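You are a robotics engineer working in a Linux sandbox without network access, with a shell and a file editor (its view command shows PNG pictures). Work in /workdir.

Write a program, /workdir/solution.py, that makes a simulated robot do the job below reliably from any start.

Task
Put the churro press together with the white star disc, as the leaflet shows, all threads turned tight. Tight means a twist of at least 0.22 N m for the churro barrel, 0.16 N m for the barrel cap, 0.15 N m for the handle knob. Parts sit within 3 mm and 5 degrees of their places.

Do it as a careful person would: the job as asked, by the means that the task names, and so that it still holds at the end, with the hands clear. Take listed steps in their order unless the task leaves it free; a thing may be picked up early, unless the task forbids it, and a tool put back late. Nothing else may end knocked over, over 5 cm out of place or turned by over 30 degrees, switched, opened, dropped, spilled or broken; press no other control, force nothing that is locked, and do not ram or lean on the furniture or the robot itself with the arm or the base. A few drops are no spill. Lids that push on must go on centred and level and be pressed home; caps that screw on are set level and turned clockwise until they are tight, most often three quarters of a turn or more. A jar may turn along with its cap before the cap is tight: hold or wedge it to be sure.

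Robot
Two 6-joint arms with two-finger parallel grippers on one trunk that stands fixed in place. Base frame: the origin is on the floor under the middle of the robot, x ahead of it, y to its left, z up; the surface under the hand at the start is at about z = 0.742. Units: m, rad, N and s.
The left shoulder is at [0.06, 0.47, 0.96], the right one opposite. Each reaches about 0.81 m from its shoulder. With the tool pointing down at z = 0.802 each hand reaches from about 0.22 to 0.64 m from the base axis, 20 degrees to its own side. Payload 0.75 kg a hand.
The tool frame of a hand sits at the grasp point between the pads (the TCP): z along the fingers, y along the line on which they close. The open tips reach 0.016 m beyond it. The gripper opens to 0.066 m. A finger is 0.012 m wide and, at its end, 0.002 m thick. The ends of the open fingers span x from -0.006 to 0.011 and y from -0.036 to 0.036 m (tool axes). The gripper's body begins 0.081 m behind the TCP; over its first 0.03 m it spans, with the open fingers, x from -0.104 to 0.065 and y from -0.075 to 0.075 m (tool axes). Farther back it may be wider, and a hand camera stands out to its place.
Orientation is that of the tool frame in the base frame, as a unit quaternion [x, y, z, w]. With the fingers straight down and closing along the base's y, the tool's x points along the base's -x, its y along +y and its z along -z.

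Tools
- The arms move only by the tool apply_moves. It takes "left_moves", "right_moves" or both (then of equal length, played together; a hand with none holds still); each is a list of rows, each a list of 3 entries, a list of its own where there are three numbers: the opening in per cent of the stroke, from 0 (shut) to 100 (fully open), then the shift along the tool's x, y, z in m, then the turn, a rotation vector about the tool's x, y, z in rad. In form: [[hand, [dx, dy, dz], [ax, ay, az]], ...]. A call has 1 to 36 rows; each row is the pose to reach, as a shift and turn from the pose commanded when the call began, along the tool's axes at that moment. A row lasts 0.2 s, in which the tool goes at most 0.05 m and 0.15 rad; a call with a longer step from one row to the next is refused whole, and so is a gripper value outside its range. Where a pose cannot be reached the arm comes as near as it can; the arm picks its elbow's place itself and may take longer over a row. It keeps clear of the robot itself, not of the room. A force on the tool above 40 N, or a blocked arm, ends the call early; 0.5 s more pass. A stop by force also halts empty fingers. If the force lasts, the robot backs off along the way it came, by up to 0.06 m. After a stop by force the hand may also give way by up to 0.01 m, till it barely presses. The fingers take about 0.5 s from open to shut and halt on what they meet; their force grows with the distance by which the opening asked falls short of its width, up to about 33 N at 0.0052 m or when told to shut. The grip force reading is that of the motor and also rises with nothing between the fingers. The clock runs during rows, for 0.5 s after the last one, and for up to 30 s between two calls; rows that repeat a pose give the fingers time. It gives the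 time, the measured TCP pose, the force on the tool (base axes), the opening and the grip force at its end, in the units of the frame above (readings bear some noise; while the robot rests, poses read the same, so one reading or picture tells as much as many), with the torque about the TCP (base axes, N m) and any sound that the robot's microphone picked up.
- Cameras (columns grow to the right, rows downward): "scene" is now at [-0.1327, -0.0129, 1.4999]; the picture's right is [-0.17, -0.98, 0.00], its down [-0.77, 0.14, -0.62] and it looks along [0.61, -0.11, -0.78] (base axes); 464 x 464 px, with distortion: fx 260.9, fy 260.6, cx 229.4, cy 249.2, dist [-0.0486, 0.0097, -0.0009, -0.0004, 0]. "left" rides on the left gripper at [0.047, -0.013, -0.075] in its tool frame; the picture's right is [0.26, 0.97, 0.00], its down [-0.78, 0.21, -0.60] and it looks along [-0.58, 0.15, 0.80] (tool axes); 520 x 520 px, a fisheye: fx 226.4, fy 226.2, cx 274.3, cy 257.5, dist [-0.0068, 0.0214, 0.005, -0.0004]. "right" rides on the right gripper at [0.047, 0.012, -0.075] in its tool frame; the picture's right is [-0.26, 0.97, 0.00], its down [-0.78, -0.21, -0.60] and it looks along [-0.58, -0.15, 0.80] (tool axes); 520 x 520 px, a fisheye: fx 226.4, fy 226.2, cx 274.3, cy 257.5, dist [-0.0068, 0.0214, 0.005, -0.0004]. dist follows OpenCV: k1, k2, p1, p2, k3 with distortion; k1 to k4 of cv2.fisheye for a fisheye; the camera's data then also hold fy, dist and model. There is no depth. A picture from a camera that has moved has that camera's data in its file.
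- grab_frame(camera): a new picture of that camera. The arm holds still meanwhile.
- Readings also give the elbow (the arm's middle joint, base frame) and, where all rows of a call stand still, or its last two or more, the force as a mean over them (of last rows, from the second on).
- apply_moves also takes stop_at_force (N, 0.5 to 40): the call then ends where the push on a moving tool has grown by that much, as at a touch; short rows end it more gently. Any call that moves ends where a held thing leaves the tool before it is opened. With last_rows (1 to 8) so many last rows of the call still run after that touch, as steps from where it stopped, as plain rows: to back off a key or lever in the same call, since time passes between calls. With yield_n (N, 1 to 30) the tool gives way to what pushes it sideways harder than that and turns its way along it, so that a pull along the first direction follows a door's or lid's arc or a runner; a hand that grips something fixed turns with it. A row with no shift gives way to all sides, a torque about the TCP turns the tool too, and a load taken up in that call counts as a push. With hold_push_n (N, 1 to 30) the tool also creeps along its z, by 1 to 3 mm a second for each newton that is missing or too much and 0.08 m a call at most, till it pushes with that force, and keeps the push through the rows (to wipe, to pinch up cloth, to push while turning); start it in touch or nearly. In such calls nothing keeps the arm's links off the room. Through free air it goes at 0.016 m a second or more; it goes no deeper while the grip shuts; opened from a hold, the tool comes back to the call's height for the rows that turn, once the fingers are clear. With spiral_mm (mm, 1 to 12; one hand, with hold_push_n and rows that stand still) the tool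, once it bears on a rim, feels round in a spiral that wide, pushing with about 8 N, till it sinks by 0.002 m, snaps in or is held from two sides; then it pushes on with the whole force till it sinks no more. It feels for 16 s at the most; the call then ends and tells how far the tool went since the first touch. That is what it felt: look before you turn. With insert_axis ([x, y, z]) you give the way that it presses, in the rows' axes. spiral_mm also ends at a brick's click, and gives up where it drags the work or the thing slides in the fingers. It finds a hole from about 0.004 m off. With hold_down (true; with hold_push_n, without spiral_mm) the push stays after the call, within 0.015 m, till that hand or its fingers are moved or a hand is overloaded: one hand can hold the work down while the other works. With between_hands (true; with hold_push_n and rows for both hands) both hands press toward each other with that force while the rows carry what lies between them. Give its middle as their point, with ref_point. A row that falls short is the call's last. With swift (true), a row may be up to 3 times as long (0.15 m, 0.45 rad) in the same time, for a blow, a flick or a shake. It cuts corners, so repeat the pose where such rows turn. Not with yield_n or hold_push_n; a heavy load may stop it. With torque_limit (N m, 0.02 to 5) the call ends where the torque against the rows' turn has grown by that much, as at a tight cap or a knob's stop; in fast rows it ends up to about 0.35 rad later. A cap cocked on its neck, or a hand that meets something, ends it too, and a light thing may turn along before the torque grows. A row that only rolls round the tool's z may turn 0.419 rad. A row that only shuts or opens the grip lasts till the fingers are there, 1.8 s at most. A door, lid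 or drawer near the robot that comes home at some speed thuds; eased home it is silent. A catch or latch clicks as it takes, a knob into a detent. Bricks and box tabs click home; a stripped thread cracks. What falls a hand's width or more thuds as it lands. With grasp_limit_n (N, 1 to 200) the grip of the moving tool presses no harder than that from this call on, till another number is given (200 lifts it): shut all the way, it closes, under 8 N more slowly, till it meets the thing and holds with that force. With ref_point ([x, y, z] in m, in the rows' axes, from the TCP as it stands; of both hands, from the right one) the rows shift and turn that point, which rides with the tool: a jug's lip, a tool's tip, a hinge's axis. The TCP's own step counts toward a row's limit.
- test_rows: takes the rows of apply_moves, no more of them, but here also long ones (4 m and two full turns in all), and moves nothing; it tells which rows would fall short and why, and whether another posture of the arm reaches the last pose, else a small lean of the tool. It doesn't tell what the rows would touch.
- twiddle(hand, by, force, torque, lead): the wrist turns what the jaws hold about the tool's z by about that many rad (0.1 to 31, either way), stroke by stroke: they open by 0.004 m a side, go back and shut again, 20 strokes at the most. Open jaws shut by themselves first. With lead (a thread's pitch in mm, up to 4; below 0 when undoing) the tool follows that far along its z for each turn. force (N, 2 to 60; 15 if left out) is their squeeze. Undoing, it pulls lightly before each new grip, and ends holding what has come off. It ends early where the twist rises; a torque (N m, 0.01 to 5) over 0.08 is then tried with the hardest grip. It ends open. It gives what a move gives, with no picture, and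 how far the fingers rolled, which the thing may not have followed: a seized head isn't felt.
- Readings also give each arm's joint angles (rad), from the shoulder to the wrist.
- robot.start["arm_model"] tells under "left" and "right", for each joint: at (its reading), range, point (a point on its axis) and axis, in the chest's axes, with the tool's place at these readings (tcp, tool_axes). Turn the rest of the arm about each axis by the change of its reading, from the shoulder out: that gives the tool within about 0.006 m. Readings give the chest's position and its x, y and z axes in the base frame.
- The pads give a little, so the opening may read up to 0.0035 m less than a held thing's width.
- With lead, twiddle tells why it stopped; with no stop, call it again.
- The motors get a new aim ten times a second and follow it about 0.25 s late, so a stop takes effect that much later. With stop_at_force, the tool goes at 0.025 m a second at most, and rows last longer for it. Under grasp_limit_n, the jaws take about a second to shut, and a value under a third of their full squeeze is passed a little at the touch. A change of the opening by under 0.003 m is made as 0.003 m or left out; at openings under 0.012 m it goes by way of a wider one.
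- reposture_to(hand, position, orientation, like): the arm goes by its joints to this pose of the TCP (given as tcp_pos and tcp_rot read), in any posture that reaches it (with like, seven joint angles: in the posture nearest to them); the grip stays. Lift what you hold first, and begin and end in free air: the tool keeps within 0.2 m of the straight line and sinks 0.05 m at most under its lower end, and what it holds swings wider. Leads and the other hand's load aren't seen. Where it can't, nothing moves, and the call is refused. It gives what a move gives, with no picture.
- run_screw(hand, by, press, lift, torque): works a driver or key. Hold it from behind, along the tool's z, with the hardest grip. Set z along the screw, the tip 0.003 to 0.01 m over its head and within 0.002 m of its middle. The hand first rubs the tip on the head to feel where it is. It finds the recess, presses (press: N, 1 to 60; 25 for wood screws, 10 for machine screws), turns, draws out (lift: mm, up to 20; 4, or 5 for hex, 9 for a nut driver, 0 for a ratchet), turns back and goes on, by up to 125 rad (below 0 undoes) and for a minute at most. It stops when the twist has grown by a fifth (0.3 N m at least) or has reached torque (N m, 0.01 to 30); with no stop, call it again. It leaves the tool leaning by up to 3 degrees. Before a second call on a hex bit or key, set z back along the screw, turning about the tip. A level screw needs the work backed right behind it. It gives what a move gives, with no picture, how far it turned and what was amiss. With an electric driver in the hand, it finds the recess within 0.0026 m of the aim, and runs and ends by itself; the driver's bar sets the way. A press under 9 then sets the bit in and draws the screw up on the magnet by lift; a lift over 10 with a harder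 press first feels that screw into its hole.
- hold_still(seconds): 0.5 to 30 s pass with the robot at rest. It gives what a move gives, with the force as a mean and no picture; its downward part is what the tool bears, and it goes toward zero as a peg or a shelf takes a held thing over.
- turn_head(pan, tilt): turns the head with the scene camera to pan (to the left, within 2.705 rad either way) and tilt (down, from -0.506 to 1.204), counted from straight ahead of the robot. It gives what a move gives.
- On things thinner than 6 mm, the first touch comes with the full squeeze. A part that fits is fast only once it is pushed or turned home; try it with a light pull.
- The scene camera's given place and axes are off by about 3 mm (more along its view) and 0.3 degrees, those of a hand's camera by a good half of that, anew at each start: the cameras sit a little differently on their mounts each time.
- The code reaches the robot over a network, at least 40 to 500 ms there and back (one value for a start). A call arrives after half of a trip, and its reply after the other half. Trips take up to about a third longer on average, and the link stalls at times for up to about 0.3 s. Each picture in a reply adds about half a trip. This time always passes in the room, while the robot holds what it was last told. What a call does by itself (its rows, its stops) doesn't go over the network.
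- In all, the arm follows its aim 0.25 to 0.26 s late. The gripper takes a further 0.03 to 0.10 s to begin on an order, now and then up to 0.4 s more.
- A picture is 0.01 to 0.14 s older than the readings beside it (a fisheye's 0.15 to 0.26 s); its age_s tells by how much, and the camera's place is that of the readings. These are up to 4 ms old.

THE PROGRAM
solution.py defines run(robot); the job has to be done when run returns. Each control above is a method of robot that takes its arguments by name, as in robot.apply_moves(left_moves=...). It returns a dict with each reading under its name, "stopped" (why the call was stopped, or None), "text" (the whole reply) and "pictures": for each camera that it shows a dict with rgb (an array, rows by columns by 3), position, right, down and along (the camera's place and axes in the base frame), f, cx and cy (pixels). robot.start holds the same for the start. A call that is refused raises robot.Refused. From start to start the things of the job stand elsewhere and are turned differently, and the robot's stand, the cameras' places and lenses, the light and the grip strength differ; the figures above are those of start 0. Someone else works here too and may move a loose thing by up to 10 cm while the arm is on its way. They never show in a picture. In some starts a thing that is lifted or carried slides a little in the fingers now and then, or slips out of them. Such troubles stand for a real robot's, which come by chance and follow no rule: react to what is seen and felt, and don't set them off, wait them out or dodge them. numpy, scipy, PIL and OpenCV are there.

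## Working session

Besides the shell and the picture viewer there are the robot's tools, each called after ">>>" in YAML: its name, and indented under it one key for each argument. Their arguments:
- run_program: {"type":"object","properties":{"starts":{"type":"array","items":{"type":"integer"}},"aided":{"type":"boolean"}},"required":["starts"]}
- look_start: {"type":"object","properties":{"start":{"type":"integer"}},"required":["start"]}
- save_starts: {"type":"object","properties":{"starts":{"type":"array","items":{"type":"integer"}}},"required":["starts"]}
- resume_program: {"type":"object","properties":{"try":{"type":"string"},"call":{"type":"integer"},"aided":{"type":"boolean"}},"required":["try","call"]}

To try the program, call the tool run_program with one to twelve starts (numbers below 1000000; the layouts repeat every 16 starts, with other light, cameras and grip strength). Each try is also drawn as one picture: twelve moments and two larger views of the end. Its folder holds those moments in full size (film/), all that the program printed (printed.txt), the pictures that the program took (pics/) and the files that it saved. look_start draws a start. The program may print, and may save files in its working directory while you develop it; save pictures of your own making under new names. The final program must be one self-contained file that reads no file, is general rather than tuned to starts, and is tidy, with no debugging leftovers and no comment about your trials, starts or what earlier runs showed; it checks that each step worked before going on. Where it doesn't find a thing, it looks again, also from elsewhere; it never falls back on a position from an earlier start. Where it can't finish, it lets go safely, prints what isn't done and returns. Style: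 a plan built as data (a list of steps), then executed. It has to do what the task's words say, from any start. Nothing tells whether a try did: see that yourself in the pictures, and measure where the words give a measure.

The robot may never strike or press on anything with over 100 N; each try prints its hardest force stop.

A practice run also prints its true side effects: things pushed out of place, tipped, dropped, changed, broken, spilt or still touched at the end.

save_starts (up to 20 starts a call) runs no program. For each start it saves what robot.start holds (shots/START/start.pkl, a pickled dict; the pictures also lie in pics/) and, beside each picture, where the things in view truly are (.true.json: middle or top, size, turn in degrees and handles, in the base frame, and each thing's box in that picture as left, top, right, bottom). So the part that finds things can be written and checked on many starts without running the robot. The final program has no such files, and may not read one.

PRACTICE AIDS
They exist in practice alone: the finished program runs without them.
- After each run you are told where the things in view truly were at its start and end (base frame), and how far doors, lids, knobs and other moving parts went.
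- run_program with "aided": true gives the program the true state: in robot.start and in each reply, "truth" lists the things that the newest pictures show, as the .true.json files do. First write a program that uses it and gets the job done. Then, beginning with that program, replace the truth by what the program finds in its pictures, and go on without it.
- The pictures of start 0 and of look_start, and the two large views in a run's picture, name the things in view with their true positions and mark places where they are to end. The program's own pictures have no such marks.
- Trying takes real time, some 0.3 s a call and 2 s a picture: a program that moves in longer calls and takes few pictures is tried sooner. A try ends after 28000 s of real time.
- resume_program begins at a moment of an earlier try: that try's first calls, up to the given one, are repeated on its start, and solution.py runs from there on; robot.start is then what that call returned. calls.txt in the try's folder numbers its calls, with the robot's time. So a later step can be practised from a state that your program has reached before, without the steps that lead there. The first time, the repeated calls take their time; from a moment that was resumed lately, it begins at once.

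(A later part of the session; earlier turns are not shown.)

```bash
cd /workdir && cat src/h_plan.py; grep -n "#" solution.py | head -80
```

```text
# ---------------------------------------------------------------- the plan

PLAN = [
    ("site", "foot"),
    ("drop_in", "star disc"),
    ("drop_in", "ring"),
    ("put_on", "barrel"),
    ("screw", "barrel"),
    ("tighten", "barrel"),
    ("put_on", "plunger"),
    ("put_on", "cap"),
    ("tighten", "cap"),
    ("square_up", "plunger"),
    ("put_on", "handle"),
    ("put_on", "knob"),
    ("tighten", "knob"),
]
ATTEMPTS = 6


def execute(job, plan):
    """Carries out the steps in turn; after a setback, also those again whose part has left its place."""
    setbacks, bearings = collections.Counter(), bool(job.done)
    while (step := next((step for step in plan if step not in job.done), None)) and setbacks[step] < ATTEMPTS:
        action, name = step
        try:
            if bearings:
                getattr(job, action)(name)
                job.done.add(step)
            else:
                job.recover(setbacks[step] > 1)
                job.done = {(action, name) for action, name in job.done if name in job.fitted}
                bearings = True
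        except Exception as trouble:  # a setback, a refused call or anything unforeseen
            print(f"{action} {name}: {trouble}")
            setbacks[step] += 1
            bearings = False


def run(robot):
    job = Job(robot)
    execute(job, PLAN)
    job.stand_back()
    undone = [" ".join(step) for step in PLAN if step not in job.done]
    if undone:
        print("Not done:", ", ".join(undone))
    else:
        print("The churro press is put together and its threads are tight.")
31:# ---------------------------------------------------------------- poses (4 x 4 matrices)
108:# ---------------------------------------------------------------- the arms (the left mirrors the right)
162:# ---------------------------------------------------------------- the parts
255:    rests: tuple            # the leans of its axis at which it can lie, the usual one first
256:    symmetry: float = 0.0   # the turn about its axis after which it looks the same; 0 if round
257:    width: float = 0.0      # between the fingers
258:    grips: tuple = ()       # heights on its axis at which the pads may take it
259:    bite: float = 5 * MM    # how far the fingertips reach beyond that point
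260:    wall: float = 0.0       # if it is taken by its wall, how far that is from the axis
261:    overhang: float = 0.0   # if it is long, how far from the axis it may be taken as well
262:    wobble: float = 1.0     # how freely it swings between the fingers
263:    steepest: float = np.pi  # the greatest tilt of a hold at which the open fingers get past it
264:    rough: float = 0.35 * MM  # how far its true outline may lie from the shape's
312:# ---------------------------------------------------------------- seeing
316:SEEN = 0.42  # the share of an outline that has to lie on edges
321:PADS = np.array([0, 0, 10 * MM])  # where a held part is pinched, in the tool frame
322:# A finger's outline as its camera sees it (tool axes, y counted from the pad). The first three edges are exact.
387:        grey *= ramp(warm, 0.045, 0.025) * (1 - near[0] * near[1])  # not where a warm colour blurs into the green
448:    plain: np.ndarray           # which of them have their own colour behind them
449:    motion: np.ndarray = None   # how their pixels move with the filter's state
450:    blur: np.ndarray = None     # how many pixels from its edge each may lie
478:        self.body_margin = 0.0  # grows whenever the robot has had to keep an arm off its body
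480:    # ---- what is believed
545:            if by > 5 * MM and name in self.fallen:  # it may lie across an edge
578:    # ---- what a camera should see
654:    # ---- learning from a picture
708:                swell = weights @ rows / (weights.sum() + 16 / blur.mean() ** 2)  # blur may widen a whole outline
786:            q += np.linalg.pinv(reach, 0.05) @ (reply[side + "_tcp_pos"] - links(side, q)[2][:3, 3])  # read more finely
812:# ---------------------------------------------------------------- searching
814:LIKELY = 0.2  # the merit from which a part counts as found
815:LANDMARKS = ("board", "ribbon disc", "foot", "cap", "handle")  # plain enough for the head's camera alone
889:            if kind.colour == "steel":  # it mirrors its surroundings, and unlike paper it is shaded
976:        world.doubt *= 2.5 if len(known) <= len(LANDMARKS) else 1  # each picture has been counted three times
1064:# ---------------------------------------------------------------- moving
1066:STRAIGHTEST = 0.42  # the elbow's reading at which the arm is taken to be stretched
1067:LEAST_STEP = MM * np.array([2, 4, 4, 3, 3, 3])  # a joint that breaks loose jumps about this far
1068:STIFFNESS = np.array([130, 300, 230, 55, 55, 9.5])  # of the joints, in N m per rad
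1069:DROOP = MM * np.array([0, 0, 0, 9, 5, 0])  # of the wrist joints under the hand's weight, in rad per N m
1070:BODY_EDGES = np.array([(0.175, 0.825), (0.163, 0.875), (0.135, 0.945)])  # x and z of what the robot keeps its arms off
1071:SWEEP = np.array([3, 3, 2, 1, 1, 0.3])  # how much each joint counts towards the length of a way
1080:        self.lags = MM * np.array([[2.5, 4.1, 2.6, 2.5, 3.5, 2], [-2.5, 0.7, 0.4, -2.5, -2.5, -2]])  # falling, rising
1127:            self.aim = self.q.copy()  # after a stop, the measured pose is the commanded one
1246:        self.swing_to(self.aim)  # rows are relative, so whatever the robot made of them would add up
1340:# ---------------------------------------------------------------- choosing grasps
1344:TILTS = [tilt * DEG for tilt in (*range(-165, 181, 15), -50, 130)]  # the last two just let a low part be turned over
1346:RETREAT = 75 * MM  # how far an empty hand draws back along its fingers
1347:NEAREST = 0.275  # nothing is set down closer to the robot
1517:# ---------------------------------------------------------------- handling
1520:# From where the hands look over the table, round by round: x, y (for the right hand), roll and pitch of the tool.
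1616:        if hold.cant:  # the upper fingertip only catches with the lower one close to the table
1623:            world.fallen.add(name)  # the fingers may have tipped it
1741:# ---------------------------------------------------------------- assembling
1747:    gates: tuple            # (part, height) of each opening that it has to meet, from the top down
1748:    rest: float             # where it stops when it is only pushed
1749:    tilts: tuple = None     # the range of holds in which it may be brought; None for straight from above
1750:    braced: str = None      # the part that the left hand holds meanwhile
1758:    counter: str            # the part that the left hand holds against the turn
1759:    grip: float             # how high on the part the right fingertips come
1782:# How far from the press each loose part has to lie, and how long a lane towards the left shoulder it has to leave.
1785:SPARE_TORQUE = 0.16  # what the friction of wrist and thread may take from the twist that is read
1786:FIRST_TURN = 1.5     # how far a thread is turned by the grip that brought it
1787:GAP = 5 * MM         # how far above an opening a part is lined up
1810:        self.wound = {}  # how far each thread has been turned
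1831:        if max(support.values(), default=1) < SEEN:  # the hand may hide too much of it
1842:    # ---- making room
1895:        self.fitted.discard("foot")  # the press may have to make way
1952:    # ---- putting parts on
2089:                like = self.bring(name)  # now leaning away from the left hand
2108:        if name == "plunger":  # its short piston would let it lean
2120:    # ---- holding against the turn
2153:    # ---- turning
2271:    # ---- after a setback
2317:# ---------------------------------------------------------------- the plan
2350:        except Exception as trouble:  # a setback, a refused call or anything unforeseen
```

```bash
cd /workdir && cp solution.py dev/final_v1.py && md5sum solution.py
```

```text
1b88d570bc00411ad5ed4fbde759dca5  solution.py
```

>>> run_program:
  starts: [106,107,108,109,110,111,112,113,114,115,116,117]
  aided: false

```text
start 106: the program ran to its end; ended at 1229 s after 690 calls; force stops 0; side effects: none; picture: runs/054_start106/film.png
truly, at the start (base frame, m): churro press foot middle [0.56, -0.146, 0.75], turned 153.0 degrees; star disc middle [0.434, 0.237, 0.753], turned 99.0 degrees; sealing ring middle [0.35, 0.223, 0.752], turned 99.0 degrees; plunger middle [0.464, -0.04, 0.818], turned 71.0 degrees; cross handle middle [0.55, 0.094, 0.739], turned 174.0 degrees; churro barrel middle [0.716, -0.144, 0.759], turned 104.0 degrees; barrel cap middle [0.316, -0.171, 0.742], turned -176.0 degrees; handle knob middle [0.442, -0.164, 0.741], turned 123.0 degrees; disc board middle [0.434, 0.237, 0.741], turned -81.0 degrees; ribbon disc middle [0.518, 0.251, 0.753], turned 99.0 degrees; clamp bar middle [0.54, 0.362, 0.739], turned -91.0 degrees
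truly, at the end (base frame, m): churro press foot middle [0.337, -0.062, 0.75], turned -134.0 degrees; plunger middle [0.337, -0.062, 0.846], turned 139.0 degrees; cross handle middle [0.337, -0.062, 0.917], turned 50.0 degrees; churro barrel middle [0.337, -0.062, 0.82], turned -49.0 degrees; barrel cap middle [0.337, -0.062, 0.881], turned -5.0 degrees; handle knob middle [0.337, -0.062, 0.934], turned 134.0 degrees; wooden post middle [0.387, 0.547, 0.746], turned -91.0 degrees; wooden brace middle [0.386, 0.747, 0.741], turned -91.0 degrees; brown pizza box right front ear middle [0.474, -0.633, 0.733], turned to -0.0 degrees (shut 90.0, open 0.0); hoof yoke middle [0.551, 0.437, 0.768], turned -91.0 degrees
truly, parts that move: brown pizza box right front ear turns from 90 (shut) to 0 (open) degrees: -0 at the start, -0 to -0 on the way, -0 at the end; brown pizza box inner wall turns from 90 (shut) to 0 (open) degrees: 0 at the start, 0 to 0 on the way, 0 at the end; brown pizza box wall top turns from 90 (shut) to 0 (open) degrees: -0 at the start, -0 to -0 on the way, -0 at the end; brown pizza box front wall turns from 90 (shut) to 0 (open) degrees: -0 at the start, -0 to -0 on the way, -0 at the end
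The churro press is put together and its threads are tight.

start 107: the program ran to its end; ended at 1113 s after 617 calls; force stops 0; side effects: none; picture: runs/054_start107/film.png
truly, at the start (base frame, m): churro press foot middle [0.443, -0.013, 0.761], turned -117.0 degrees; star disc middle [0.462, 0.118, 0.764], turned 88.0 degrees; sealing ring middle [0.377, 0.121, 0.763], turned 88.0 degrees; plunger middle [0.291, -0.167, 0.829], turned -5.0 degrees; cross handle middle [0.412, -0.118, 0.75], turned -162.0 degrees; churro barrel middle [0.532, -0.231, 0.769], turned -37.0 degrees; barrel cap middle [0.397, -0.302, 0.753], turned 64.0 degrees; handle knob middle [0.565, -0.006, 0.752], turned 108.0 degrees; disc board middle [0.462, 0.118, 0.752], turned -92.0 degrees; ribbon disc middle [0.547, 0.116, 0.764], turned 88.0 degrees; clamp bar middle [0.473, 0.285, 0.75], turned -87.0 degrees; hoof yoke middle [0.479, 0.36, 0.779], turned -87.0 degrees; wooden post middle [0.308, 0.458, 0.757], turned -87.0 degrees; leaflet middle [0.734, 0.09, 0.875], turned -83.0 degrees
truly, at the end (base frame, m): churro press foot middle [0.308, -0.044, 0.761], turned -177.0 degrees; plunger middle [0.308, -0.044, 0.857], turned -52.0 degrees; cross handle middle [0.308, -0.043, 0.928], turned -141.0 degrees; churro barrel middle [0.308, -0.044, 0.831], turned -93.0 degrees; barrel cap middle [0.308, -0.044, 0.892], turned 53.0 degrees; handle knob middle [0.308, -0.044, 0.945], turned -142.0 degrees; wooden post middle [0.308, 0.458, 0.757], turned -87.0 degrees; wooden brace middle [0.293, 0.657, 0.752], turned -87.0 degrees; ham stand board middle [0.465, 0.61, 0.767], turned -87.0 degrees; glide ring middle [0.297, 0.756, 0.747], turned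 93.0 degrees; hoof yoke middle [0.479, 0.36, 0.779], turned -87.0 degrees
truly, parts that move: brown pizza box inner wall turns from 90 (shut) to 0 (open) degrees: 0 at the start, 0 to 0 on the way, 0 at the end; brown pizza box right front ear turns from 90 (shut) to 0 (open) degrees: -0 at the start, -0 to -0 on the way, -0 at the end; brown pizza box wall top turns from 90 (shut) to 0 (open) degrees: -0 at the start, -0 to -0 on the way, -0 at the end
The churro press is put together and its threads are tight.

start 108: the program ran to its end; ended at 1186 s after 700 calls; force stops 0; side effects: none; picture: runs/054_start108/film.png
truly, at the start (base frame, m): churro press foot middle [0.5, 0.109, 0.754], turned -169.0 degrees; star disc middle [0.39, 0.318, 0.757], turned 88.0 degrees; sealing ring middle [0.305, 0.322, 0.756], turned 88.0 degrees; plunger middle [0.42, -0.121, 0.822], turned -7.0 degrees; cross handle middle [0.237, 0.048, 0.743], turned 112.0 degrees; churro barrel middle [0.525, -0.016, 0.762], turned 88.0 degrees; barrel cap middle [0.368, 0.065, 0.746], turned -154.0 degrees; handle knob middle [0.342, 0.139, 0.745], turned -132.0 degrees; disc board middle [0.39, 0.318, 0.745], turned -92.0 degrees; ribbon disc middle [0.475, 0.314, 0.757], turned 88.0 degrees; clamp bar middle [0.442, 0.444, 0.743], turned -87.0 degrees; hoof yoke middle [0.447, 0.52, 0.772], turned -87.0 degrees; leaflet middle [0.711, 0.143, 0.868], turned -86.0 degrees; wooden post middle [0.276, 0.617, 0.75], turned -87.0 degrees
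truly, at the end (base frame, m): churro press foot middle [0.308, -0.061, 0.754], turned 170.0 degrees; cross handle middle [0.308, -0.06, 0.921], turned -141.0 degrees; churro barrel middle [0.308, -0.061, 0.824], turned 69.0 degrees; barrel cap middle [0.308, -0.061, 0.885], turned -86.0 degrees; handle knob middle [0.308, -0.06, 0.938], turned -44.0 degrees; wooden post middle [0.276, 0.617, 0.75], turned -87.0 degrees; hoof yoke middle [0.447, 0.52, 0.772], turned -87.0 degrees; clamp bar middle [0.442, 0.444, 0.743], turned -87.0 degrees; brown pizza box right front ear middle [0.449, -0.553, 0.737], turned to -0.0 degrees (shut 90.0, open 0.0); disc board middle [0.39, 0.318, 0.745], turned -92.0 degrees; brown pizza box right side middle [0.456, -0.67, 0.737], turned to 0.0 degrees (shut 90.0, open 0.0); ribbon disc middle [0.475, 0.314, 0.757], turned 88.0 degrees; wooden brace middle [0.26, 0.817, 0.745], turned -87.0 degrees
truly, parts that move: brown pizza box right front ear turns from 90 (shut) to 0 (open) degrees: -0 at the start, -0 to -0 on the way, -0 at the end; brown pizza box right side turns from 90 (shut) to 0 (open) degrees: 0 at the start, 0 to 0 on the way, 0 at the end; brown pizza box inner wall turns from 90 (shut) to 0 (open) degrees: 0 at the start, 0 to 0 on the way, 0 at the end; brown pizza box wall top turns from 90 (shut) to 0 (open) degrees: -0 at the start, -0 to -0 on the way, -0 at the end; brown pizza box front wall turns from 90 (shut) to 0 (open) degrees: -0 at the start, -0 to -0 on the way, -0 at the end
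The churro press is put together and its threads are tight.

start 109: the program ran to its end; ended at 1224 s after 693 calls; force stops 0; side effects: none; picture: runs/054_start109/film.png
truly, at the start (base frame, m): churro press foot middle [0.467, -0.002, 0.754], turned -7.0 degrees; star disc middle [0.537, 0.139, 0.757], turned 106.0 degrees; sealing ring middle [0.455, 0.115, 0.756], turned 106.0 degrees; plunger middle [0.603, -0.18, 0.822], turned -19.0 degrees; cross handle middle [0.378, -0.005, 0.743], turned 87.0 degrees; churro barrel middle [0.624, 0.007, 0.763], turned -21.0 degrees; barrel cap middle [0.422, -0.149, 0.746], turned -67.0 degrees; handle knob middle [0.403, 0.245, 0.745], turned -29.0 degrees; disc board middle [0.537, 0.139, 0.745], turned -74.0 degrees; ribbon disc middle [0.619, 0.163, 0.757], turned 106.0 degrees; clamp bar middle [0.536, 0.36, 0.743], turned -85.0 degrees; hoof yoke middle [0.54, 0.435, 0.772], turned -85.0 degrees; wooden post middle [0.366, 0.527, 0.75], turned -85.0 degrees
truly, at the end (base frame, m): churro press foot middle [0.354, -0.06, 0.754], turned -17.0 degrees; cross handle middle [0.354, -0.06, 0.921], turned 100.0 degrees; churro barrel middle [0.354, -0.06, 0.824], turned 135.0 degrees; barrel cap middle [0.354, -0.06, 0.885], turned 53.0 degrees; handle knob middle [0.354, -0.06, 0.938], turned -101.0 degrees; wooden post middle [0.366, 0.527, 0.75], turned -85.0 degrees; wooden brace middle [0.344, 0.726, 0.745], turned -85.0 degrees; hoof yoke middle [0.54, 0.435, 0.772], turned -85.0 degrees
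truly, parts that move: brown pizza box inner wall turns from 90 (shut) to 0 (open) degrees: 0 at the start, 0 to 0 on the way, 0 at the end; brown pizza box right front ear turns from 90 (shut) to 0 (open) degrees: -0 at the start, -0 to -0 on the way, -0 at the end; brown pizza box wall top turns from 90 (shut) to 0 (open) degrees: -0 at the start, -0 to -0 on the way, -0 at the end
The churro press is put together and its threads are tight.

start 110: the program ran to its end; ended at 1181 s after 624 calls; force stops 0; side effects: none; picture: runs/054_start110/film.png
truly, at the start (base frame, m): churro press foot middle [0.455, -0.005, 0.748], turned 98.0 degrees; star disc middle [0.49, 0.183, 0.751], turned 95.0 degrees; sealing ring middle [0.406, 0.175, 0.75], turned 95.0 degrees; plunger middle [0.504, -0.264, 0.817], turned -20.0 degrees; cross handle middle [0.326, -0.024, 0.738], turned 7.0 degrees; churro barrel middle [0.431, -0.14, 0.757], turned -83.0 degrees; barrel cap middle [0.624, -0.206, 0.74], turned -160.0 degrees; handle knob middle [0.469, 0.09, 0.74], turned 139.0 degrees; disc board middle [0.49, 0.183, 0.739], turned -85.0 degrees; ribbon disc middle [0.575, 0.191, 0.751], turned 95.0 degrees; clamp bar middle [0.519, 0.319, 0.737], turned -88.0 degrees; hoof yoke middle [0.527, 0.395, 0.766], turned -88.0 degrees; wooden post middle [0.359, 0.497, 0.744], turned -88.0 degrees; leaflet middle [0.763, 0.094, 0.863], turned -91.0 degrees
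truly, at the end (base frame, m): churro press foot middle [0.344, -0.078, 0.748], turned 123.0 degrees; plunger middle [0.344, -0.078, 0.845], turned 46.0 degrees; cross handle middle [0.344, -0.078, 0.916], turned 49.0 degrees; churro barrel middle [0.344, -0.078, 0.818], turned -96.0 degrees; barrel cap middle [0.344, -0.078, 0.88], turned -83.0 degrees; handle knob middle [0.344, -0.078, 0.932], turned 101.0 degrees; wooden post middle [0.359, 0.497, 0.744], turned -88.0 degrees; wooden brace middle [0.349, 0.697, 0.739], turned -88.0 degrees; hoof yoke middle [0.527, 0.395, 0.766], turned -88.0 degrees; ham stand board middle [0.52, 0.645, 0.755], turned -88.0 degrees
truly, parts that move: brown pizza box inner wall turns from 90 (shut) to 0 (open) degrees: 0 at the start, 0 to 0 on the way, 0 at the end; brown pizza box wall top turns from 90 (shut) to 0 (open) degrees: -0 at the start, -0 to -0 on the way, -0 at the end; brown pizza box right front ear turns from 90 (shut) to 0 (open) degrees: -0 at the start, -0 to -0 on the way, -0 at the end; brown pizza box front wall turns from 90 (shut) to 0 (open) degrees: -0 at the start, -0 to -0 on the way, -0 at the end
The churro press is put together and its threads are tight.

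start 111: the program ran to its end; ended at 1491 s after 784 calls; force stops 0; side effects: none; picture: runs/054_start111/film.png
truly, at the start (base frame, m): churro press foot middle [0.515, 0.191, 0.76], turned -177.0 degrees; star disc middle [0.485, 0.309, 0.763], turned 110.0 degrees; sealing ring middle [0.405, 0.28, 0.762], turned 110.0 degrees; plunger middle [0.486, -0.152, 0.828], turned 79.0 degrees; cross handle middle [0.532, -0.038, 0.749], turned -99.0 degrees; churro barrel middle [0.361, 0.049, 0.768], turned 74.0 degrees; barrel cap middle [0.404, -0.073, 0.752], turned 147.0 degrees; handle knob middle [0.51, 0.094, 0.751], turned 4.0 degrees; disc board middle [0.485, 0.309, 0.751], turned -70.0 degrees; ribbon disc middle [0.565, 0.337, 0.763], turned 110.0 degrees; clamp bar middle [0.473, 0.442, 0.749], turned -83.0 degrees; hoof yoke middle [0.474, 0.518, 0.778], turned -83.0 degrees
truly, at the end (base frame, m): churro press foot middle [0.339, -0.079, 0.76], turned 162.0 degrees; plunger middle [0.339, -0.079, 0.856], turned 137.0 degrees; cross handle middle [0.339, -0.079, 0.927], turned -131.0 degrees; churro barrel middle [0.339, -0.079, 0.83], turned -130.0 degrees; barrel cap middle [0.339, -0.079, 0.891], turned 118.0 degrees; handle knob middle [0.339, -0.079, 0.944], turned -5.0 degrees; wooden post middle [0.297, 0.604, 0.756], turned -83.0 degrees; hoof yoke middle [0.474, 0.518, 0.778], turned -83.0 degrees; clamp bar middle [0.473, 0.442, 0.749], turned -83.0 degrees; wooden brace middle [0.269, 0.802, 0.751], turned -83.0 degrees; brown pizza box right front ear middle [0.542, -0.553, 0.743], turned to -0.0 degrees (shut 90.0, open 0.0); ham stand board middle [0.444, 0.766, 0.766], turned -83.0 degrees
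truly, parts that move: brown pizza box right front ear turns from 90 (shut) to 0 (open) degrees: -0 at the start, -0 to -0 on the way, -0 at the end; brown pizza box inner wall turns from 90 (shut) to 0 (open) degrees: 0 at the start, 0 to 0 on the way, 0 at the end; brown pizza box wall top turns from 90 (shut) to 0 (open) degrees: -0 at the start, -0 to -0 on the way, -0 at the end; brown pizza box front wall turns from 90 (shut) to 0 (open) degrees: -0 at the start, -0 to -0 on the way, -0 at the end
site foot: the cap is not where it should be
put_on barrel: the left arm fell short: stopped in row 9 (left hand): the held thing left the tool; the commanded pose is now the measured one
The churro press is put together and its threads are tight.

start 112: the program ran to its end; ended at 1209 s after 687 calls; force stops 0; side effects: none; picture: runs/054_start112/film.png
truly, at the start (base frame, m): churro press foot middle [0.478, -0.168, 0.752], turned 139.0 degrees; star disc middle [0.315, 0.17, 0.755], turned 88.0 degrees; sealing ring middle [0.231, 0.174, 0.754], turned 88.0 degrees; plunger middle [0.297, -0.03, 0.821], turned 10.0 degrees; cross handle middle [0.386, 0.04, 0.742], turned 152.0 degrees; churro barrel middle [0.61, -0.282, 0.761], turned 114.0 degrees; barrel cap middle [0.304, -0.178, 0.744], turned 12.0 degrees; handle knob middle [0.383, -0.163, 0.744], turned -68.0 degrees; ribbon disc middle [0.4, 0.166, 0.755], turned 88.0 degrees; disc board middle [0.315, 0.17, 0.743], turned -92.0 degrees; clamp bar middle [0.446, 0.289, 0.741], turned -92.0 degrees; hoof yoke middle [0.458, 0.364, 0.77], turned -92.0 degrees; leaflet middle [0.704, 0.053, 0.867], turned -87.0 degrees; wooden post middle [0.297, 0.476, 0.748], turned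 -92.0 degrees
truly, at the end (base frame, m): churro press foot middle [0.309, -0.073, 0.752], turned 121.0 degrees; cross handle middle [0.309, -0.073, 0.92], turned -129.0 degrees; churro barrel middle [0.309, -0.073, 0.822], turned -96.0 degrees; barrel cap middle [0.309, -0.073, 0.884], turned 69.0 degrees; handle knob middle [0.309, -0.073, 0.936], turned -9.0 degrees; wooden post middle [0.297, 0.476, 0.748], turned -92.0 degrees; wooden brace middle [0.3, 0.676, 0.743], turned -92.0 degrees; brown pizza box right front ear middle [0.36, -0.705, 0.736], turned to -0.0 degrees (shut 90.0, open 0.0); ham stand board middle [0.467, 0.613, 0.759], turned -92.0 degrees; hoof yoke middle [0.458, 0.364, 0.77], turned -92.0 degrees; glide ring middle [0.313, 0.774, 0.739], turned 88.0 degrees; brown pizza box inner wall middle [0.472, -0.656, 0.736], turned to 0.0 degrees (shut 90.0, open 0.0); brown pizza box wall top middle [0.471, -0.683, 0.736], turned to -0.0 degrees (shut 90.0, open 0.0)
truly, parts that move: brown pizza box right front ear turns from 90 (shut) to 0 (open) degrees: -0 at the start, -0 to -0 on the way, -0 at the end; brown pizza box inner wall turns from 90 (shut) to 0 (open) degrees: 0 at the start, 0 to 0 on the way, 0 at the end; brown pizza box wall top turns from 90 (shut) to 0 (open) degrees: -0 at the start, -0 to -0 on the way, -0 at the end; brown pizza box front wall turns from 90 (shut) to 0 (open) degrees: -0 at the start, -0 to -0 on the way, -0 at the end; brown pizza box left front ear turns from 90 (shut) to 0 (open) degrees: -0 at the start, -0 to -0 on the way, -0 at the end
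The churro press is put together and its threads are tight.

start 113: the program ran to its end; ended at 1262 s after 702 calls; force stops 0; side effects: none; picture: runs/054_start113/film.png
truly, at the start (base frame, m): churro press foot middle [0.586, -0.044, 0.751], turned -85.0 degrees; star disc middle [0.412, 0.283, 0.754], turned 76.0 degrees; sealing ring middle [0.33, 0.303, 0.753], turned 76.0 degrees; plunger middle [0.474, -0.045, 0.82], turned 49.0 degrees; cross handle middle [0.366, -0.054, 0.741], turned -50.0 degrees; churro barrel middle [0.548, 0.058, 0.76], turned -178.0 degrees; barrel cap middle [0.395, 0.126, 0.743], turned -55.0 degrees; handle knob middle [0.532, 0.151, 0.743], turned -9.0 degrees; disc board middle [0.412, 0.283, 0.742], turned -104.0 degrees; ribbon disc middle [0.495, 0.262, 0.754], turned 76.0 degrees; clamp bar middle [0.519, 0.388, 0.74], turned -90.0 degrees; hoof yoke middle [0.529, 0.463, 0.769], turned -90.0 degrees
truly, at the end (base frame, m): churro press foot middle [0.335, -0.076, 0.751], turned -51.0 degrees; plunger middle [0.335, -0.076, 0.848], turned 47.0 degrees; cross handle middle [0.335, -0.076, 0.919], turned -131.0 degrees; churro barrel middle [0.335, -0.076, 0.821], turned 121.0 degrees; barrel cap middle [0.335, -0.076, 0.883], turned -41.0 degrees; handle knob middle [0.335, -0.076, 0.935], turned 18.0 degrees; wooden post middle [0.365, 0.57, 0.747], turned -90.0 degrees; brown pizza box right front ear middle [0.466, -0.608, 0.735], turned to -0.0 degrees (shut 90.0, open 0.0); wooden brace middle [0.361, 0.77, 0.742], turned -90.0 degrees; hoof yoke middle [0.529, 0.463, 0.769], turned -90.0 degrees; disc board middle [0.414, 0.285, 0.742], turned -104.0 degrees
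truly, parts that move: brown pizza box right front ear turns from 90 (shut) to 0 (open) degrees: -0 at the start, -0 to -0 on the way, -0 at the end; brown pizza box inner wall turns from 90 (shut) to 0 (open) degrees: 0 at the start, 0 to 0 on the way, 0 at the end; brown pizza box wall top turns from 90 (shut) to 0 (open) degrees: -0 at the start, -0 to -0 on the way, -0 at the end; brown pizza box front wall turns from 90 (shut) to 0 (open) degrees: -0 at the start, -0 to -0 on the way, -0 at the end
The churro press is put together and its threads are tight.

start 114: the program ran to its end; ended at 1304 s after 718 calls; force stops 0; side effects: none; picture: runs/054_start114/film.png
truly, at the start (base frame, m): churro press foot middle [0.464, 0.131, 0.768], turned 174.0 degrees; star disc middle [0.393, 0.275, 0.771], turned 92.0 degrees; sealing ring middle [0.308, 0.271, 0.77], turned 92.0 degrees; plunger middle [0.356, 0.097, 0.836], turned -86.0 degrees; cross handle middle [0.555, -0.039, 0.757], turned -176.0 degrees; churro barrel middle [0.334, -0.097, 0.777], turned 70.0 degrees; barrel cap middle [0.597, 0.122, 0.76], turned -77.0 degrees; handle knob middle [0.445, 0.388, 0.759], turned 168.0 degrees; ribbon disc middle [0.478, 0.279, 0.771], turned 92.0 degrees; disc board middle [0.393, 0.275, 0.759], turned -88.0 degrees; clamp bar middle [0.48, 0.455, 0.757], turned -83.0 degrees; hoof yoke middle [0.481, 0.53, 0.786], turned -83.0 degrees; wooden post middle [0.305, 0.617, 0.764], turned -83.0 degrees; leaflet middle [0.785, 0.24, 0.883], turned -79.0 degrees
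truly, at the end (base frame, m): churro press foot middle [0.334, -0.075, 0.768], turned 118.0 degrees; cross handle middle [0.333, -0.075, 0.935], turned 50.0 degrees; churro barrel middle [0.334, -0.075, 0.838], turned -87.0 degrees; barrel cap middle [0.334, -0.075, 0.899], turned 171.0 degrees; handle knob middle [0.333, -0.076, 0.952], turned 106.0 degrees; wooden post middle [0.305, 0.617, 0.764], turned -83.0 degrees; hoof yoke middle [0.481, 0.53, 0.786], turned -83.0 degrees; clamp bar middle [0.48, 0.455, 0.757], turned -83.0 degrees; disc board middle [0.397, 0.275, 0.759], turned -88.0 degrees; wooden brace middle [0.277, 0.815, 0.759], turned -83.0 degrees; brown pizza box right front ear middle [0.549, -0.54, 0.751], turned to -0.0 degrees (shut 90.0, open 0.0)
truly, parts that move: brown pizza box right front ear turns from 90 (shut) to 0 (open) degrees: -0 at the start, -0 to -0 on the way, -0 at the end; brown pizza box inner wall turns from 90 (shut) to 0 (open) degrees: 0 at the start, 0 to 0 on the way, 0 at the end; brown pizza box wall top turns from 90 (shut) to 0 (open) degrees: -0 at the start, -0 to -0 on the way, -0 at the end; brown pizza box front wall turns from 90 (shut) to 0 (open) degrees: -0 at the start, -0 to -0 on the way, -0 at the end
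The churro press is put together and its threads are tight.

start 115: the program ran to its end; ended at 1288 s after 684 calls; force stops 0; side effects: none; picture: runs/054_start115/film.png
truly, at the start (base frame, m): churro press foot middle [0.568, -0.169, 0.754], turned 168.0 degrees; star disc middle [0.509, 0.162, 0.757], turned 85.0 degrees; sealing ring middle [0.424, 0.169, 0.756], turned 85.0 degrees; plunger middle [0.504, -0.264, 0.823], turned -18.0 degrees; cross handle middle [0.586, 0.035, 0.744], turned 61.0 degrees; churro barrel middle [0.367, -0.172, 0.763], turned 170.0 degrees; barrel cap middle [0.388, -0.007, 0.746], turned -96.0 degrees; handle knob middle [0.451, -0.086, 0.746], turned 177.0 degrees; disc board middle [0.509, 0.162, 0.745], turned -95.0 degrees; clamp bar middle [0.515, 0.262, 0.743], turned -89.0 degrees; ribbon disc middle [0.593, 0.155, 0.757], turned 85.0 degrees; hoof yoke middle [0.523, 0.337, 0.772], turned -89.0 degrees; wooden post middle [0.356, 0.44, 0.75], turned -89.0 degrees
truly, at the end (base frame, m): churro press foot middle [0.296, -0.088, 0.754], turned -118.0 degrees; plunger middle [0.296, -0.088, 0.851], turned 42.0 degrees; cross handle middle [0.296, -0.088, 0.922], turned -131.0 degrees; churro barrel middle [0.296, -0.088, 0.824], turned 16.0 degrees; barrel cap middle [0.296, -0.088, 0.886], turned -23.0 degrees; handle knob middle [0.295, -0.088, 0.938], turned 177.0 degrees; wooden post middle [0.356, 0.44, 0.75], turned -89.0 degrees; wooden brace middle [0.347, 0.64, 0.745], turned -89.0 degrees; glide ring middle [0.355, 0.738, 0.741], turned 91.0 degrees; ham stand board middle [0.518, 0.587, 0.761], turned -89.0 degrees
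truly, parts that move: brown pizza box inner wall turns from 90 (shut) to 0 (open) degrees: 0 at the start, 0 to 0 on the way, 0 at the end
put_on handle: the right arm fell short: stopped in row 5 (right hand): the held thing left the tool; the commanded pose is now the measured one
The churro press is put together and its threads are tight.

start 116: the program ran to its end; ended at 1379 s after 716 calls; force stops 0; side effects: none; picture: runs/054_start116/film.png
truly, at the start (base frame, m): churro press foot middle [0.392, 0.115, 0.755], turned 9.0 degrees; star disc middle [0.384, 0.283, 0.758], turned 90.0 degrees; sealing ring middle [0.299, 0.282, 0.757], turned 90.0 degrees; plunger middle [0.594, -0.069, 0.824], turned -59.0 degrees; cross handle middle [0.354, -0.167, 0.745], turned 31.0 degrees; churro barrel middle [0.39, -0.045, 0.764], turned -159.0 degrees; barrel cap middle [0.564, 0.128, 0.747], turned 178.0 degrees; handle knob middle [0.544, 0.213, 0.747], turned -11.0 degrees; disc board middle [0.384, 0.283, 0.746], turned -90.0 degrees; ribbon disc middle [0.469, 0.283, 0.758], turned 90.0 degrees; clamp bar middle [0.477, 0.43, 0.744], turned -86.0 degrees; hoof yoke middle [0.482, 0.506, 0.773], turned -86.0 degrees; wooden post middle [0.31, 0.601, 0.751], turned -86.0 degrees
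truly, at the end (base frame, m): churro press foot middle [0.329, -0.041, 0.755], turned -29.0 degrees; cross handle middle [0.328, -0.042, 0.923], turned -131.0 degrees; churro barrel middle [0.329, -0.041, 0.825], turned 65.0 degrees; barrel cap middle [0.329, -0.041, 0.887], turned -119.0 degrees; handle knob middle [0.329, -0.042, 0.939], turned -39.0 degrees; wooden post middle [0.31, 0.601, 0.751], turned -86.0 degrees; hoof yoke middle [0.482, 0.506, 0.773], turned -86.0 degrees; clamp bar middle [0.477, 0.43, 0.744], turned -86.0 degrees; brown pizza box right front ear middle [0.497, -0.567, 0.739], turned to -0.0 degrees (shut 90.0, open 0.0); wooden brace middle [0.291, 0.8, 0.746], turned -86.0 degrees; disc board middle [0.383, 0.282, 0.746], turned -90.0 degrees
truly, parts that move: brown pizza box right front ear turns from 90 (shut) to 0 (open) degrees: -0 at the start, -0 to -0 on the way, -0 at the end; brown pizza box inner wall turns from 90 (shut) to 0 (open) degrees: 0 at the start, 0 to 0 on the way, 0 at the end
site foot: the barrel is not where it should be
The churro press is put together and its threads are tight.

start 117: the program ran to its end; ended at 1237 s after 697 calls; force stops 0; side effects: none; picture: runs/054_start117/film.png
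truly, at the start (base frame, m): churro press foot middle [0.576, -0.242, 0.755], turned 58.0 degrees; star disc middle [0.671, 0.154, 0.758], turned 59.0 degrees; sealing ring middle [0.598, 0.198, 0.757], turned 59.0 degrees; plunger middle [0.648, -0.139, 0.823], turned 63.0 degrees; cross handle middle [0.453, -0.097, 0.744], turned 111.0 degrees; churro barrel middle [0.546, 0.056, 0.764], turned -86.0 degrees; barrel cap middle [0.36, -0.051, 0.747], turned 39.0 degrees; handle knob middle [0.432, 0.017, 0.746], turned -116.0 degrees; leaflet middle [0.833, -0.245, 0.87], turned -136.0 degrees; brown pizza box inner wall middle [0.254, -0.573, 0.738], turned to 0.0 degrees (shut 90.0, open 0.0); disc board middle [0.671, 0.154, 0.746], turned -121.0 degrees; brown pizza box wall top middle [0.236, -0.594, 0.738], turned to -0.0 degrees (shut 90.0, open 0.0)
truly, at the end (base frame, m): churro press foot middle [0.323, -0.08, 0.755], turned 116.0 degrees; plunger middle [0.323, -0.08, 0.851], turned 136.0 degrees; cross handle middle [0.323, -0.08, 0.922], turned -131.0 degrees; churro barrel middle [0.323, -0.08, 0.825], turned 147.0 degrees; barrel cap middle [0.323, -0.08, 0.886], turned 115.0 degrees; handle knob middle [0.323, -0.08, 0.939], turned -149.0 degrees; brown pizza box inner wall middle [0.254, -0.573, 0.738], turned to 0.0 degrees (shut 90.0, open 0.0); brown pizza box wall top middle [0.236, -0.594, 0.738], turned to -0.0 degrees (shut 90.0, open 0.0); brown pizza box front wall middle [0.218, -0.614, 0.738], turned to -0.0 degrees (shut 90.0, open 0.0); brown pizza box right front ear middle [0.135, -0.541, 0.738], turned to -0.0 degrees (shut 90.0, open 0.0); brown pizza box left front ear middle [0.303, -0.685, 0.738], turned to -0.0 degrees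 (shut 90.0, open 0.0); brown pizza box middle [0.142, -0.702, 0.738], turned 139.0 degrees; brown pizza box right side middle [0.059, -0.63, 0.738], turned to 0.0 degrees (shut 90.0, open 0.0); brown pizza box left side middle [0.226, -0.774, 0.738], turned to 0.0 degrees (shut 90.0, open 0.0)
truly, parts that move: brown pizza box inner wall turns from 90 (shut) to 0 (open) degrees: 0 at the start, 0 to 0 on the way, 0 at the end; brown pizza box wall top turns from 90 (shut) to 0 (open) degrees: -0 at the start, -0 to -0 on the way, -0 at the end; brown pizza box front wall turns from 90 (shut) to 0 (open) degrees: -0 at the start, -0 to -0 on the way, -0 at the end; brown pizza box right front ear turns from 90 (shut) to 0 (open) degrees: -0 at the start, -0 to -0 on the way, -0 at the end; brown pizza box left front ear turns from 90 (shut) to 0 (open) degrees: -0 at the start, -0 to -0 on the way, -0 at the end; brown pizza box right side turns from 90 (shut) to 0 (open) degrees: 0 at the start, 0 to 0 on the way, 0 at the end; brown pizza box left side turns from 90 (shut) to 0 (open) degrees: 0 at the start, 0 to 0 on the way, 0 at the end
site foot: the foot is not where it should be
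The churro press is put together and its threads are tight.
```

View /workdir/runs/054_start111/film.png

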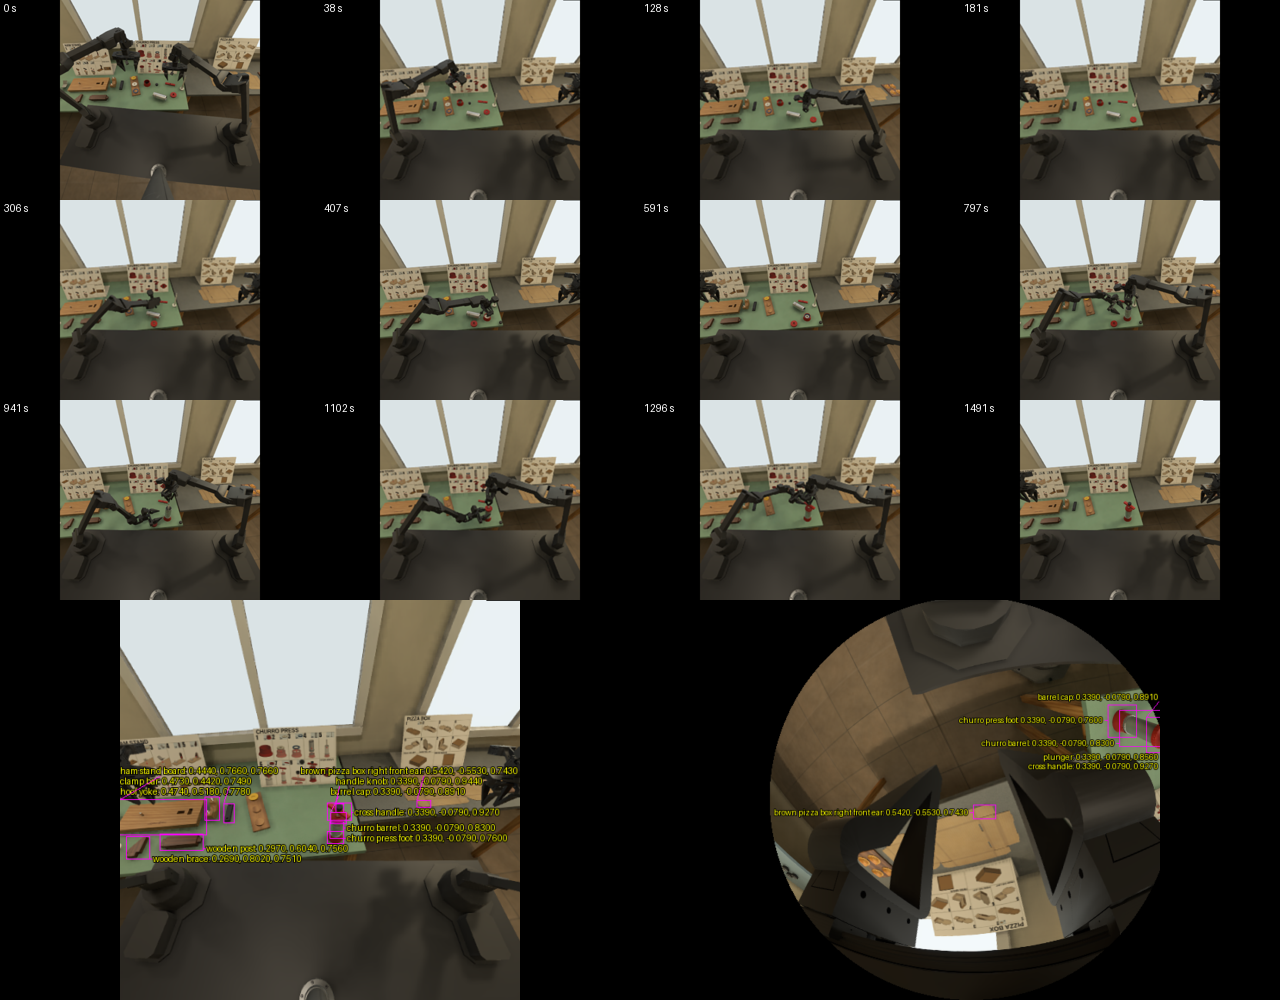

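View /workdir/runs/054_start115/film.png

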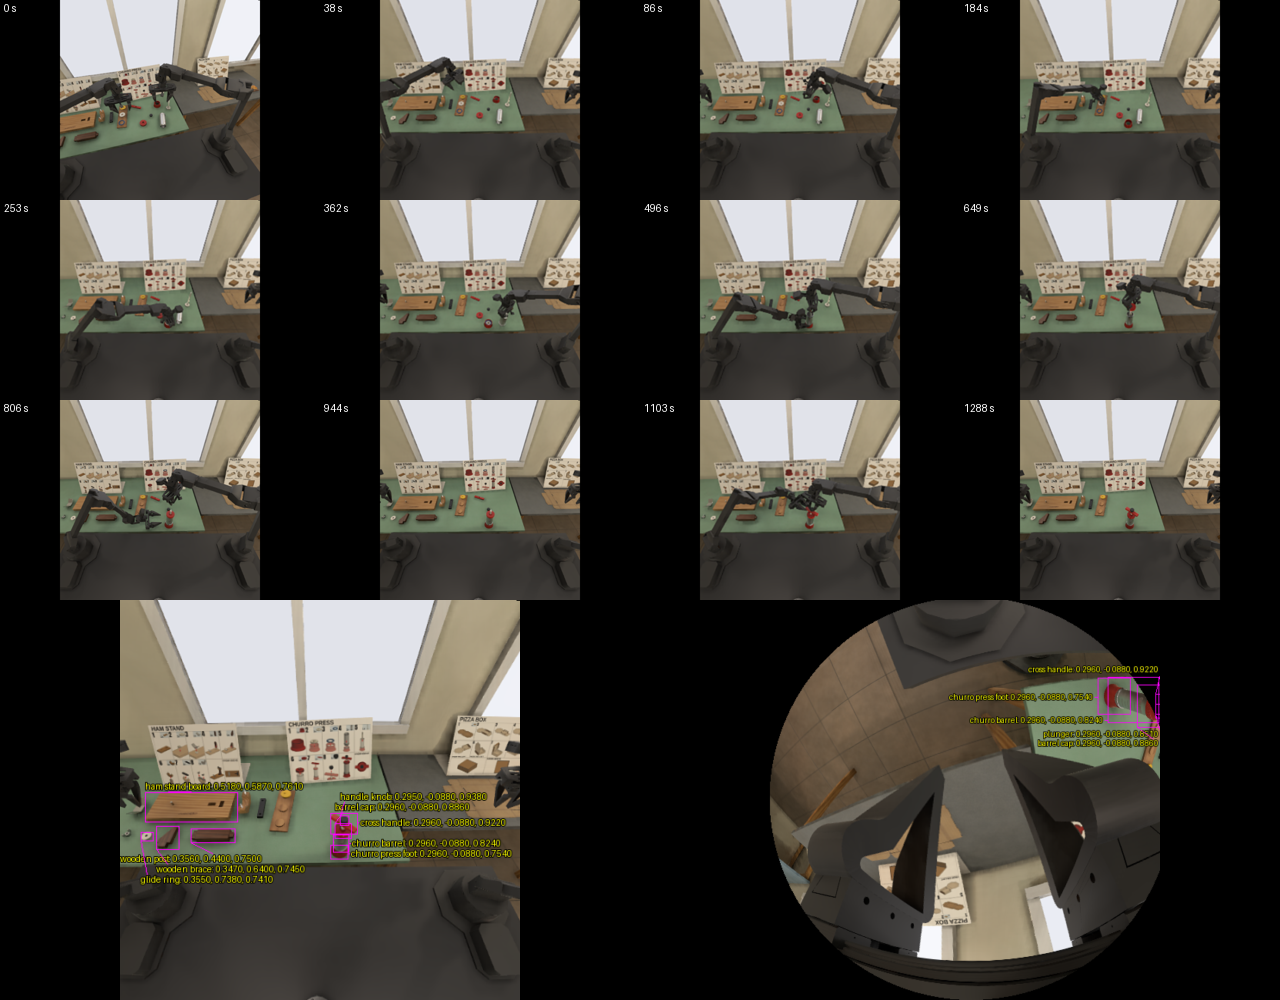

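```bash
cd /workdir && ls runs/054_start111 runs/054_start111/film; ls runs/054_start111/pics | wc -l; head -5 runs/054_start111/calls.txt | cut -c1-400; grep -n "END" dev/hooks.py; sed -n 1,60p dev/hooks.py
```

```text
runs/054_start111:
calls.txt
film
film.png
pics
printed.txt
solution.py

runs/054_start111/film:
00_0s.png
01_38s.png
02_128s.png
03_181s.png
04_306s.png
05_407s.png
06_591s.png
07_797s.png
08_941s.png
09_1102s.png
10_1296s.png
11_1491s.png
320
1 0.8 s reposture_to
2 1.7 s reposture_to
3 2.5 s apply_moves
4 3.4 s apply_moves
5 8.0 s apply_moves
96:    for n in ['foot',*SEATS]: log('END',tr(n))
# ---- dev hooks
import sys,pickle,zlib,base64,traceback,copy,time
np.set_printoptions(suppress=True,linewidth=220,precision=2)
LOGF=open('log.txt','w'); MARKS={}; SHOTS=[]; CALLS=[]
class Spy:
    n=0
    def __init__(s,r): s.r=r; s.start=r.start; s.Refused=r.Refused; s.truth={}; s.note(r.start)
    def note(s,rep):
        for t in rep.get('truth') or []:
            if 'size' in t: s.truth[t['name']]=t
    def __getattr__(s,k):
        f=getattr(s.r,k)
        def g(**a):
            try: rep=f(**a)
            except s.Refused as e:
                Spy.n+=1; log('REFUSED',k,e); raise
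            Spy.n+=1; s.note(rep)
            CALLS.append((Spy.n,k,a,{x:y for x,y in rep.items() if x not in('pictures',)}))
            extra=[l for l in rep.get('text','').split('\n') if not l.startswith(('t:','left_','right_','chest','head','left joints','right joints','truth'))]
            if extra and k!='grab_frame': log('  >',k,' | '.join(extra)[:400])
            return rep
        return g
def log(*a): print(Spy.n,*a,file=LOGF,flush=True)
def dump(w): return {k:copy.deepcopy(v) for k,v in w.__dict__.items() if k not in('robot','world','arms')}
TN={'board':'disc board','ribbon disc':'ribbon disc','star disc':'star disc','ring':'sealing ring','foot':'churro press foot','barrel':'churro barrel','plunger':'plunger','cap':'barrel cap','handle':'cross handle','knob':'handle knob'}
_pic=World.picture
def _picture(w,camera,shot):
    SHOTS.append(dict(n=Spy.n,png=cv2.imencode('.png',shot['rgb'])[1],camera=camera,shot={k:v for k,v in shot.items() if k!='rgb'},world=zlib.compress(pickle.dumps(dump(w)),1),truth=copy.deepcopy(SPY.truth)))
    return _pic(w,camera,shot)
World.picture=_picture
def mark(name,shop):
    MARKS[name]=(Spy.n,zlib.compress(pickle.dumps((dump(shop),dump(shop.world),{s:dump(a) for s,a in shop.arms.items()})))); log('MARK',name)
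def restore(robot,cls):
    a,b,c=pickle.loads(zlib.decompress(base64.b64decode(SAVED[1]))); Spy.n=SAVED[0]
    shop=cls.__new__(cls); shop.__dict__.update(a); shop.robot=robot; shop.world=World(); shop.world.__dict__.update(b); shop.arms={}
    for s in SIDES:
        x=shop.arms[s]=Arm.__new__(Arm); x.__dict__.update(c[s]); x.robot=robot; x.world=shop.world
    log('restored',abs(shop.world.joints['right']-np.delete(robot.start['right_joint angles'],2)).max() if 'right_joint angles' in robot.start else '')
    return shop
_run=globals().get('run')
def run(robot):
    global SPY
    SPY=Spy(robot); t0=time.process_time()
    try: main(SPY)
    except Exception: e=traceback.format_exc(); log(e); print(e[-150:])
    finally:
        log('cpu',time.process_time()-t0)
        pickle.dump(MARKS,open('marks.pkl','wb')); pickle.dump(SHOTS,open('shots.pkl','wb')); pickle.dump(CALLS,open('calls.pkl','wb'))
U=np.array([1e3]*3+[1/DEG]*3)
def tpose(n,t):
    return shift(*t['centre'])@turn('z',t['yaw']*DEG+(n=='board')*np.pi/2)@turn('y',t['tilt']*DEG)@shift(*-KINDS[n].shape.middle)
def terr(w,n):
    t=SPY.truth.get(TN[n])
    return '' if t is None else '[%.0f %.0f %.0f]'%tuple((carry(w.pose(n),KINDS[n].shape.middle)-t['centre'])*1e3)
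def tr(n):
    t=SPY.truth.get(TN[n]); return t and f"{n} {t['centre']} yaw {t['yaw']} tilt {t['tilt']}"
_learn=World.learn
def learn(w,p,*a,**k):
    r=_learn(w,p,*a,**k)
    if sys._getframe(1).f_code.co_name=='study': return r
```

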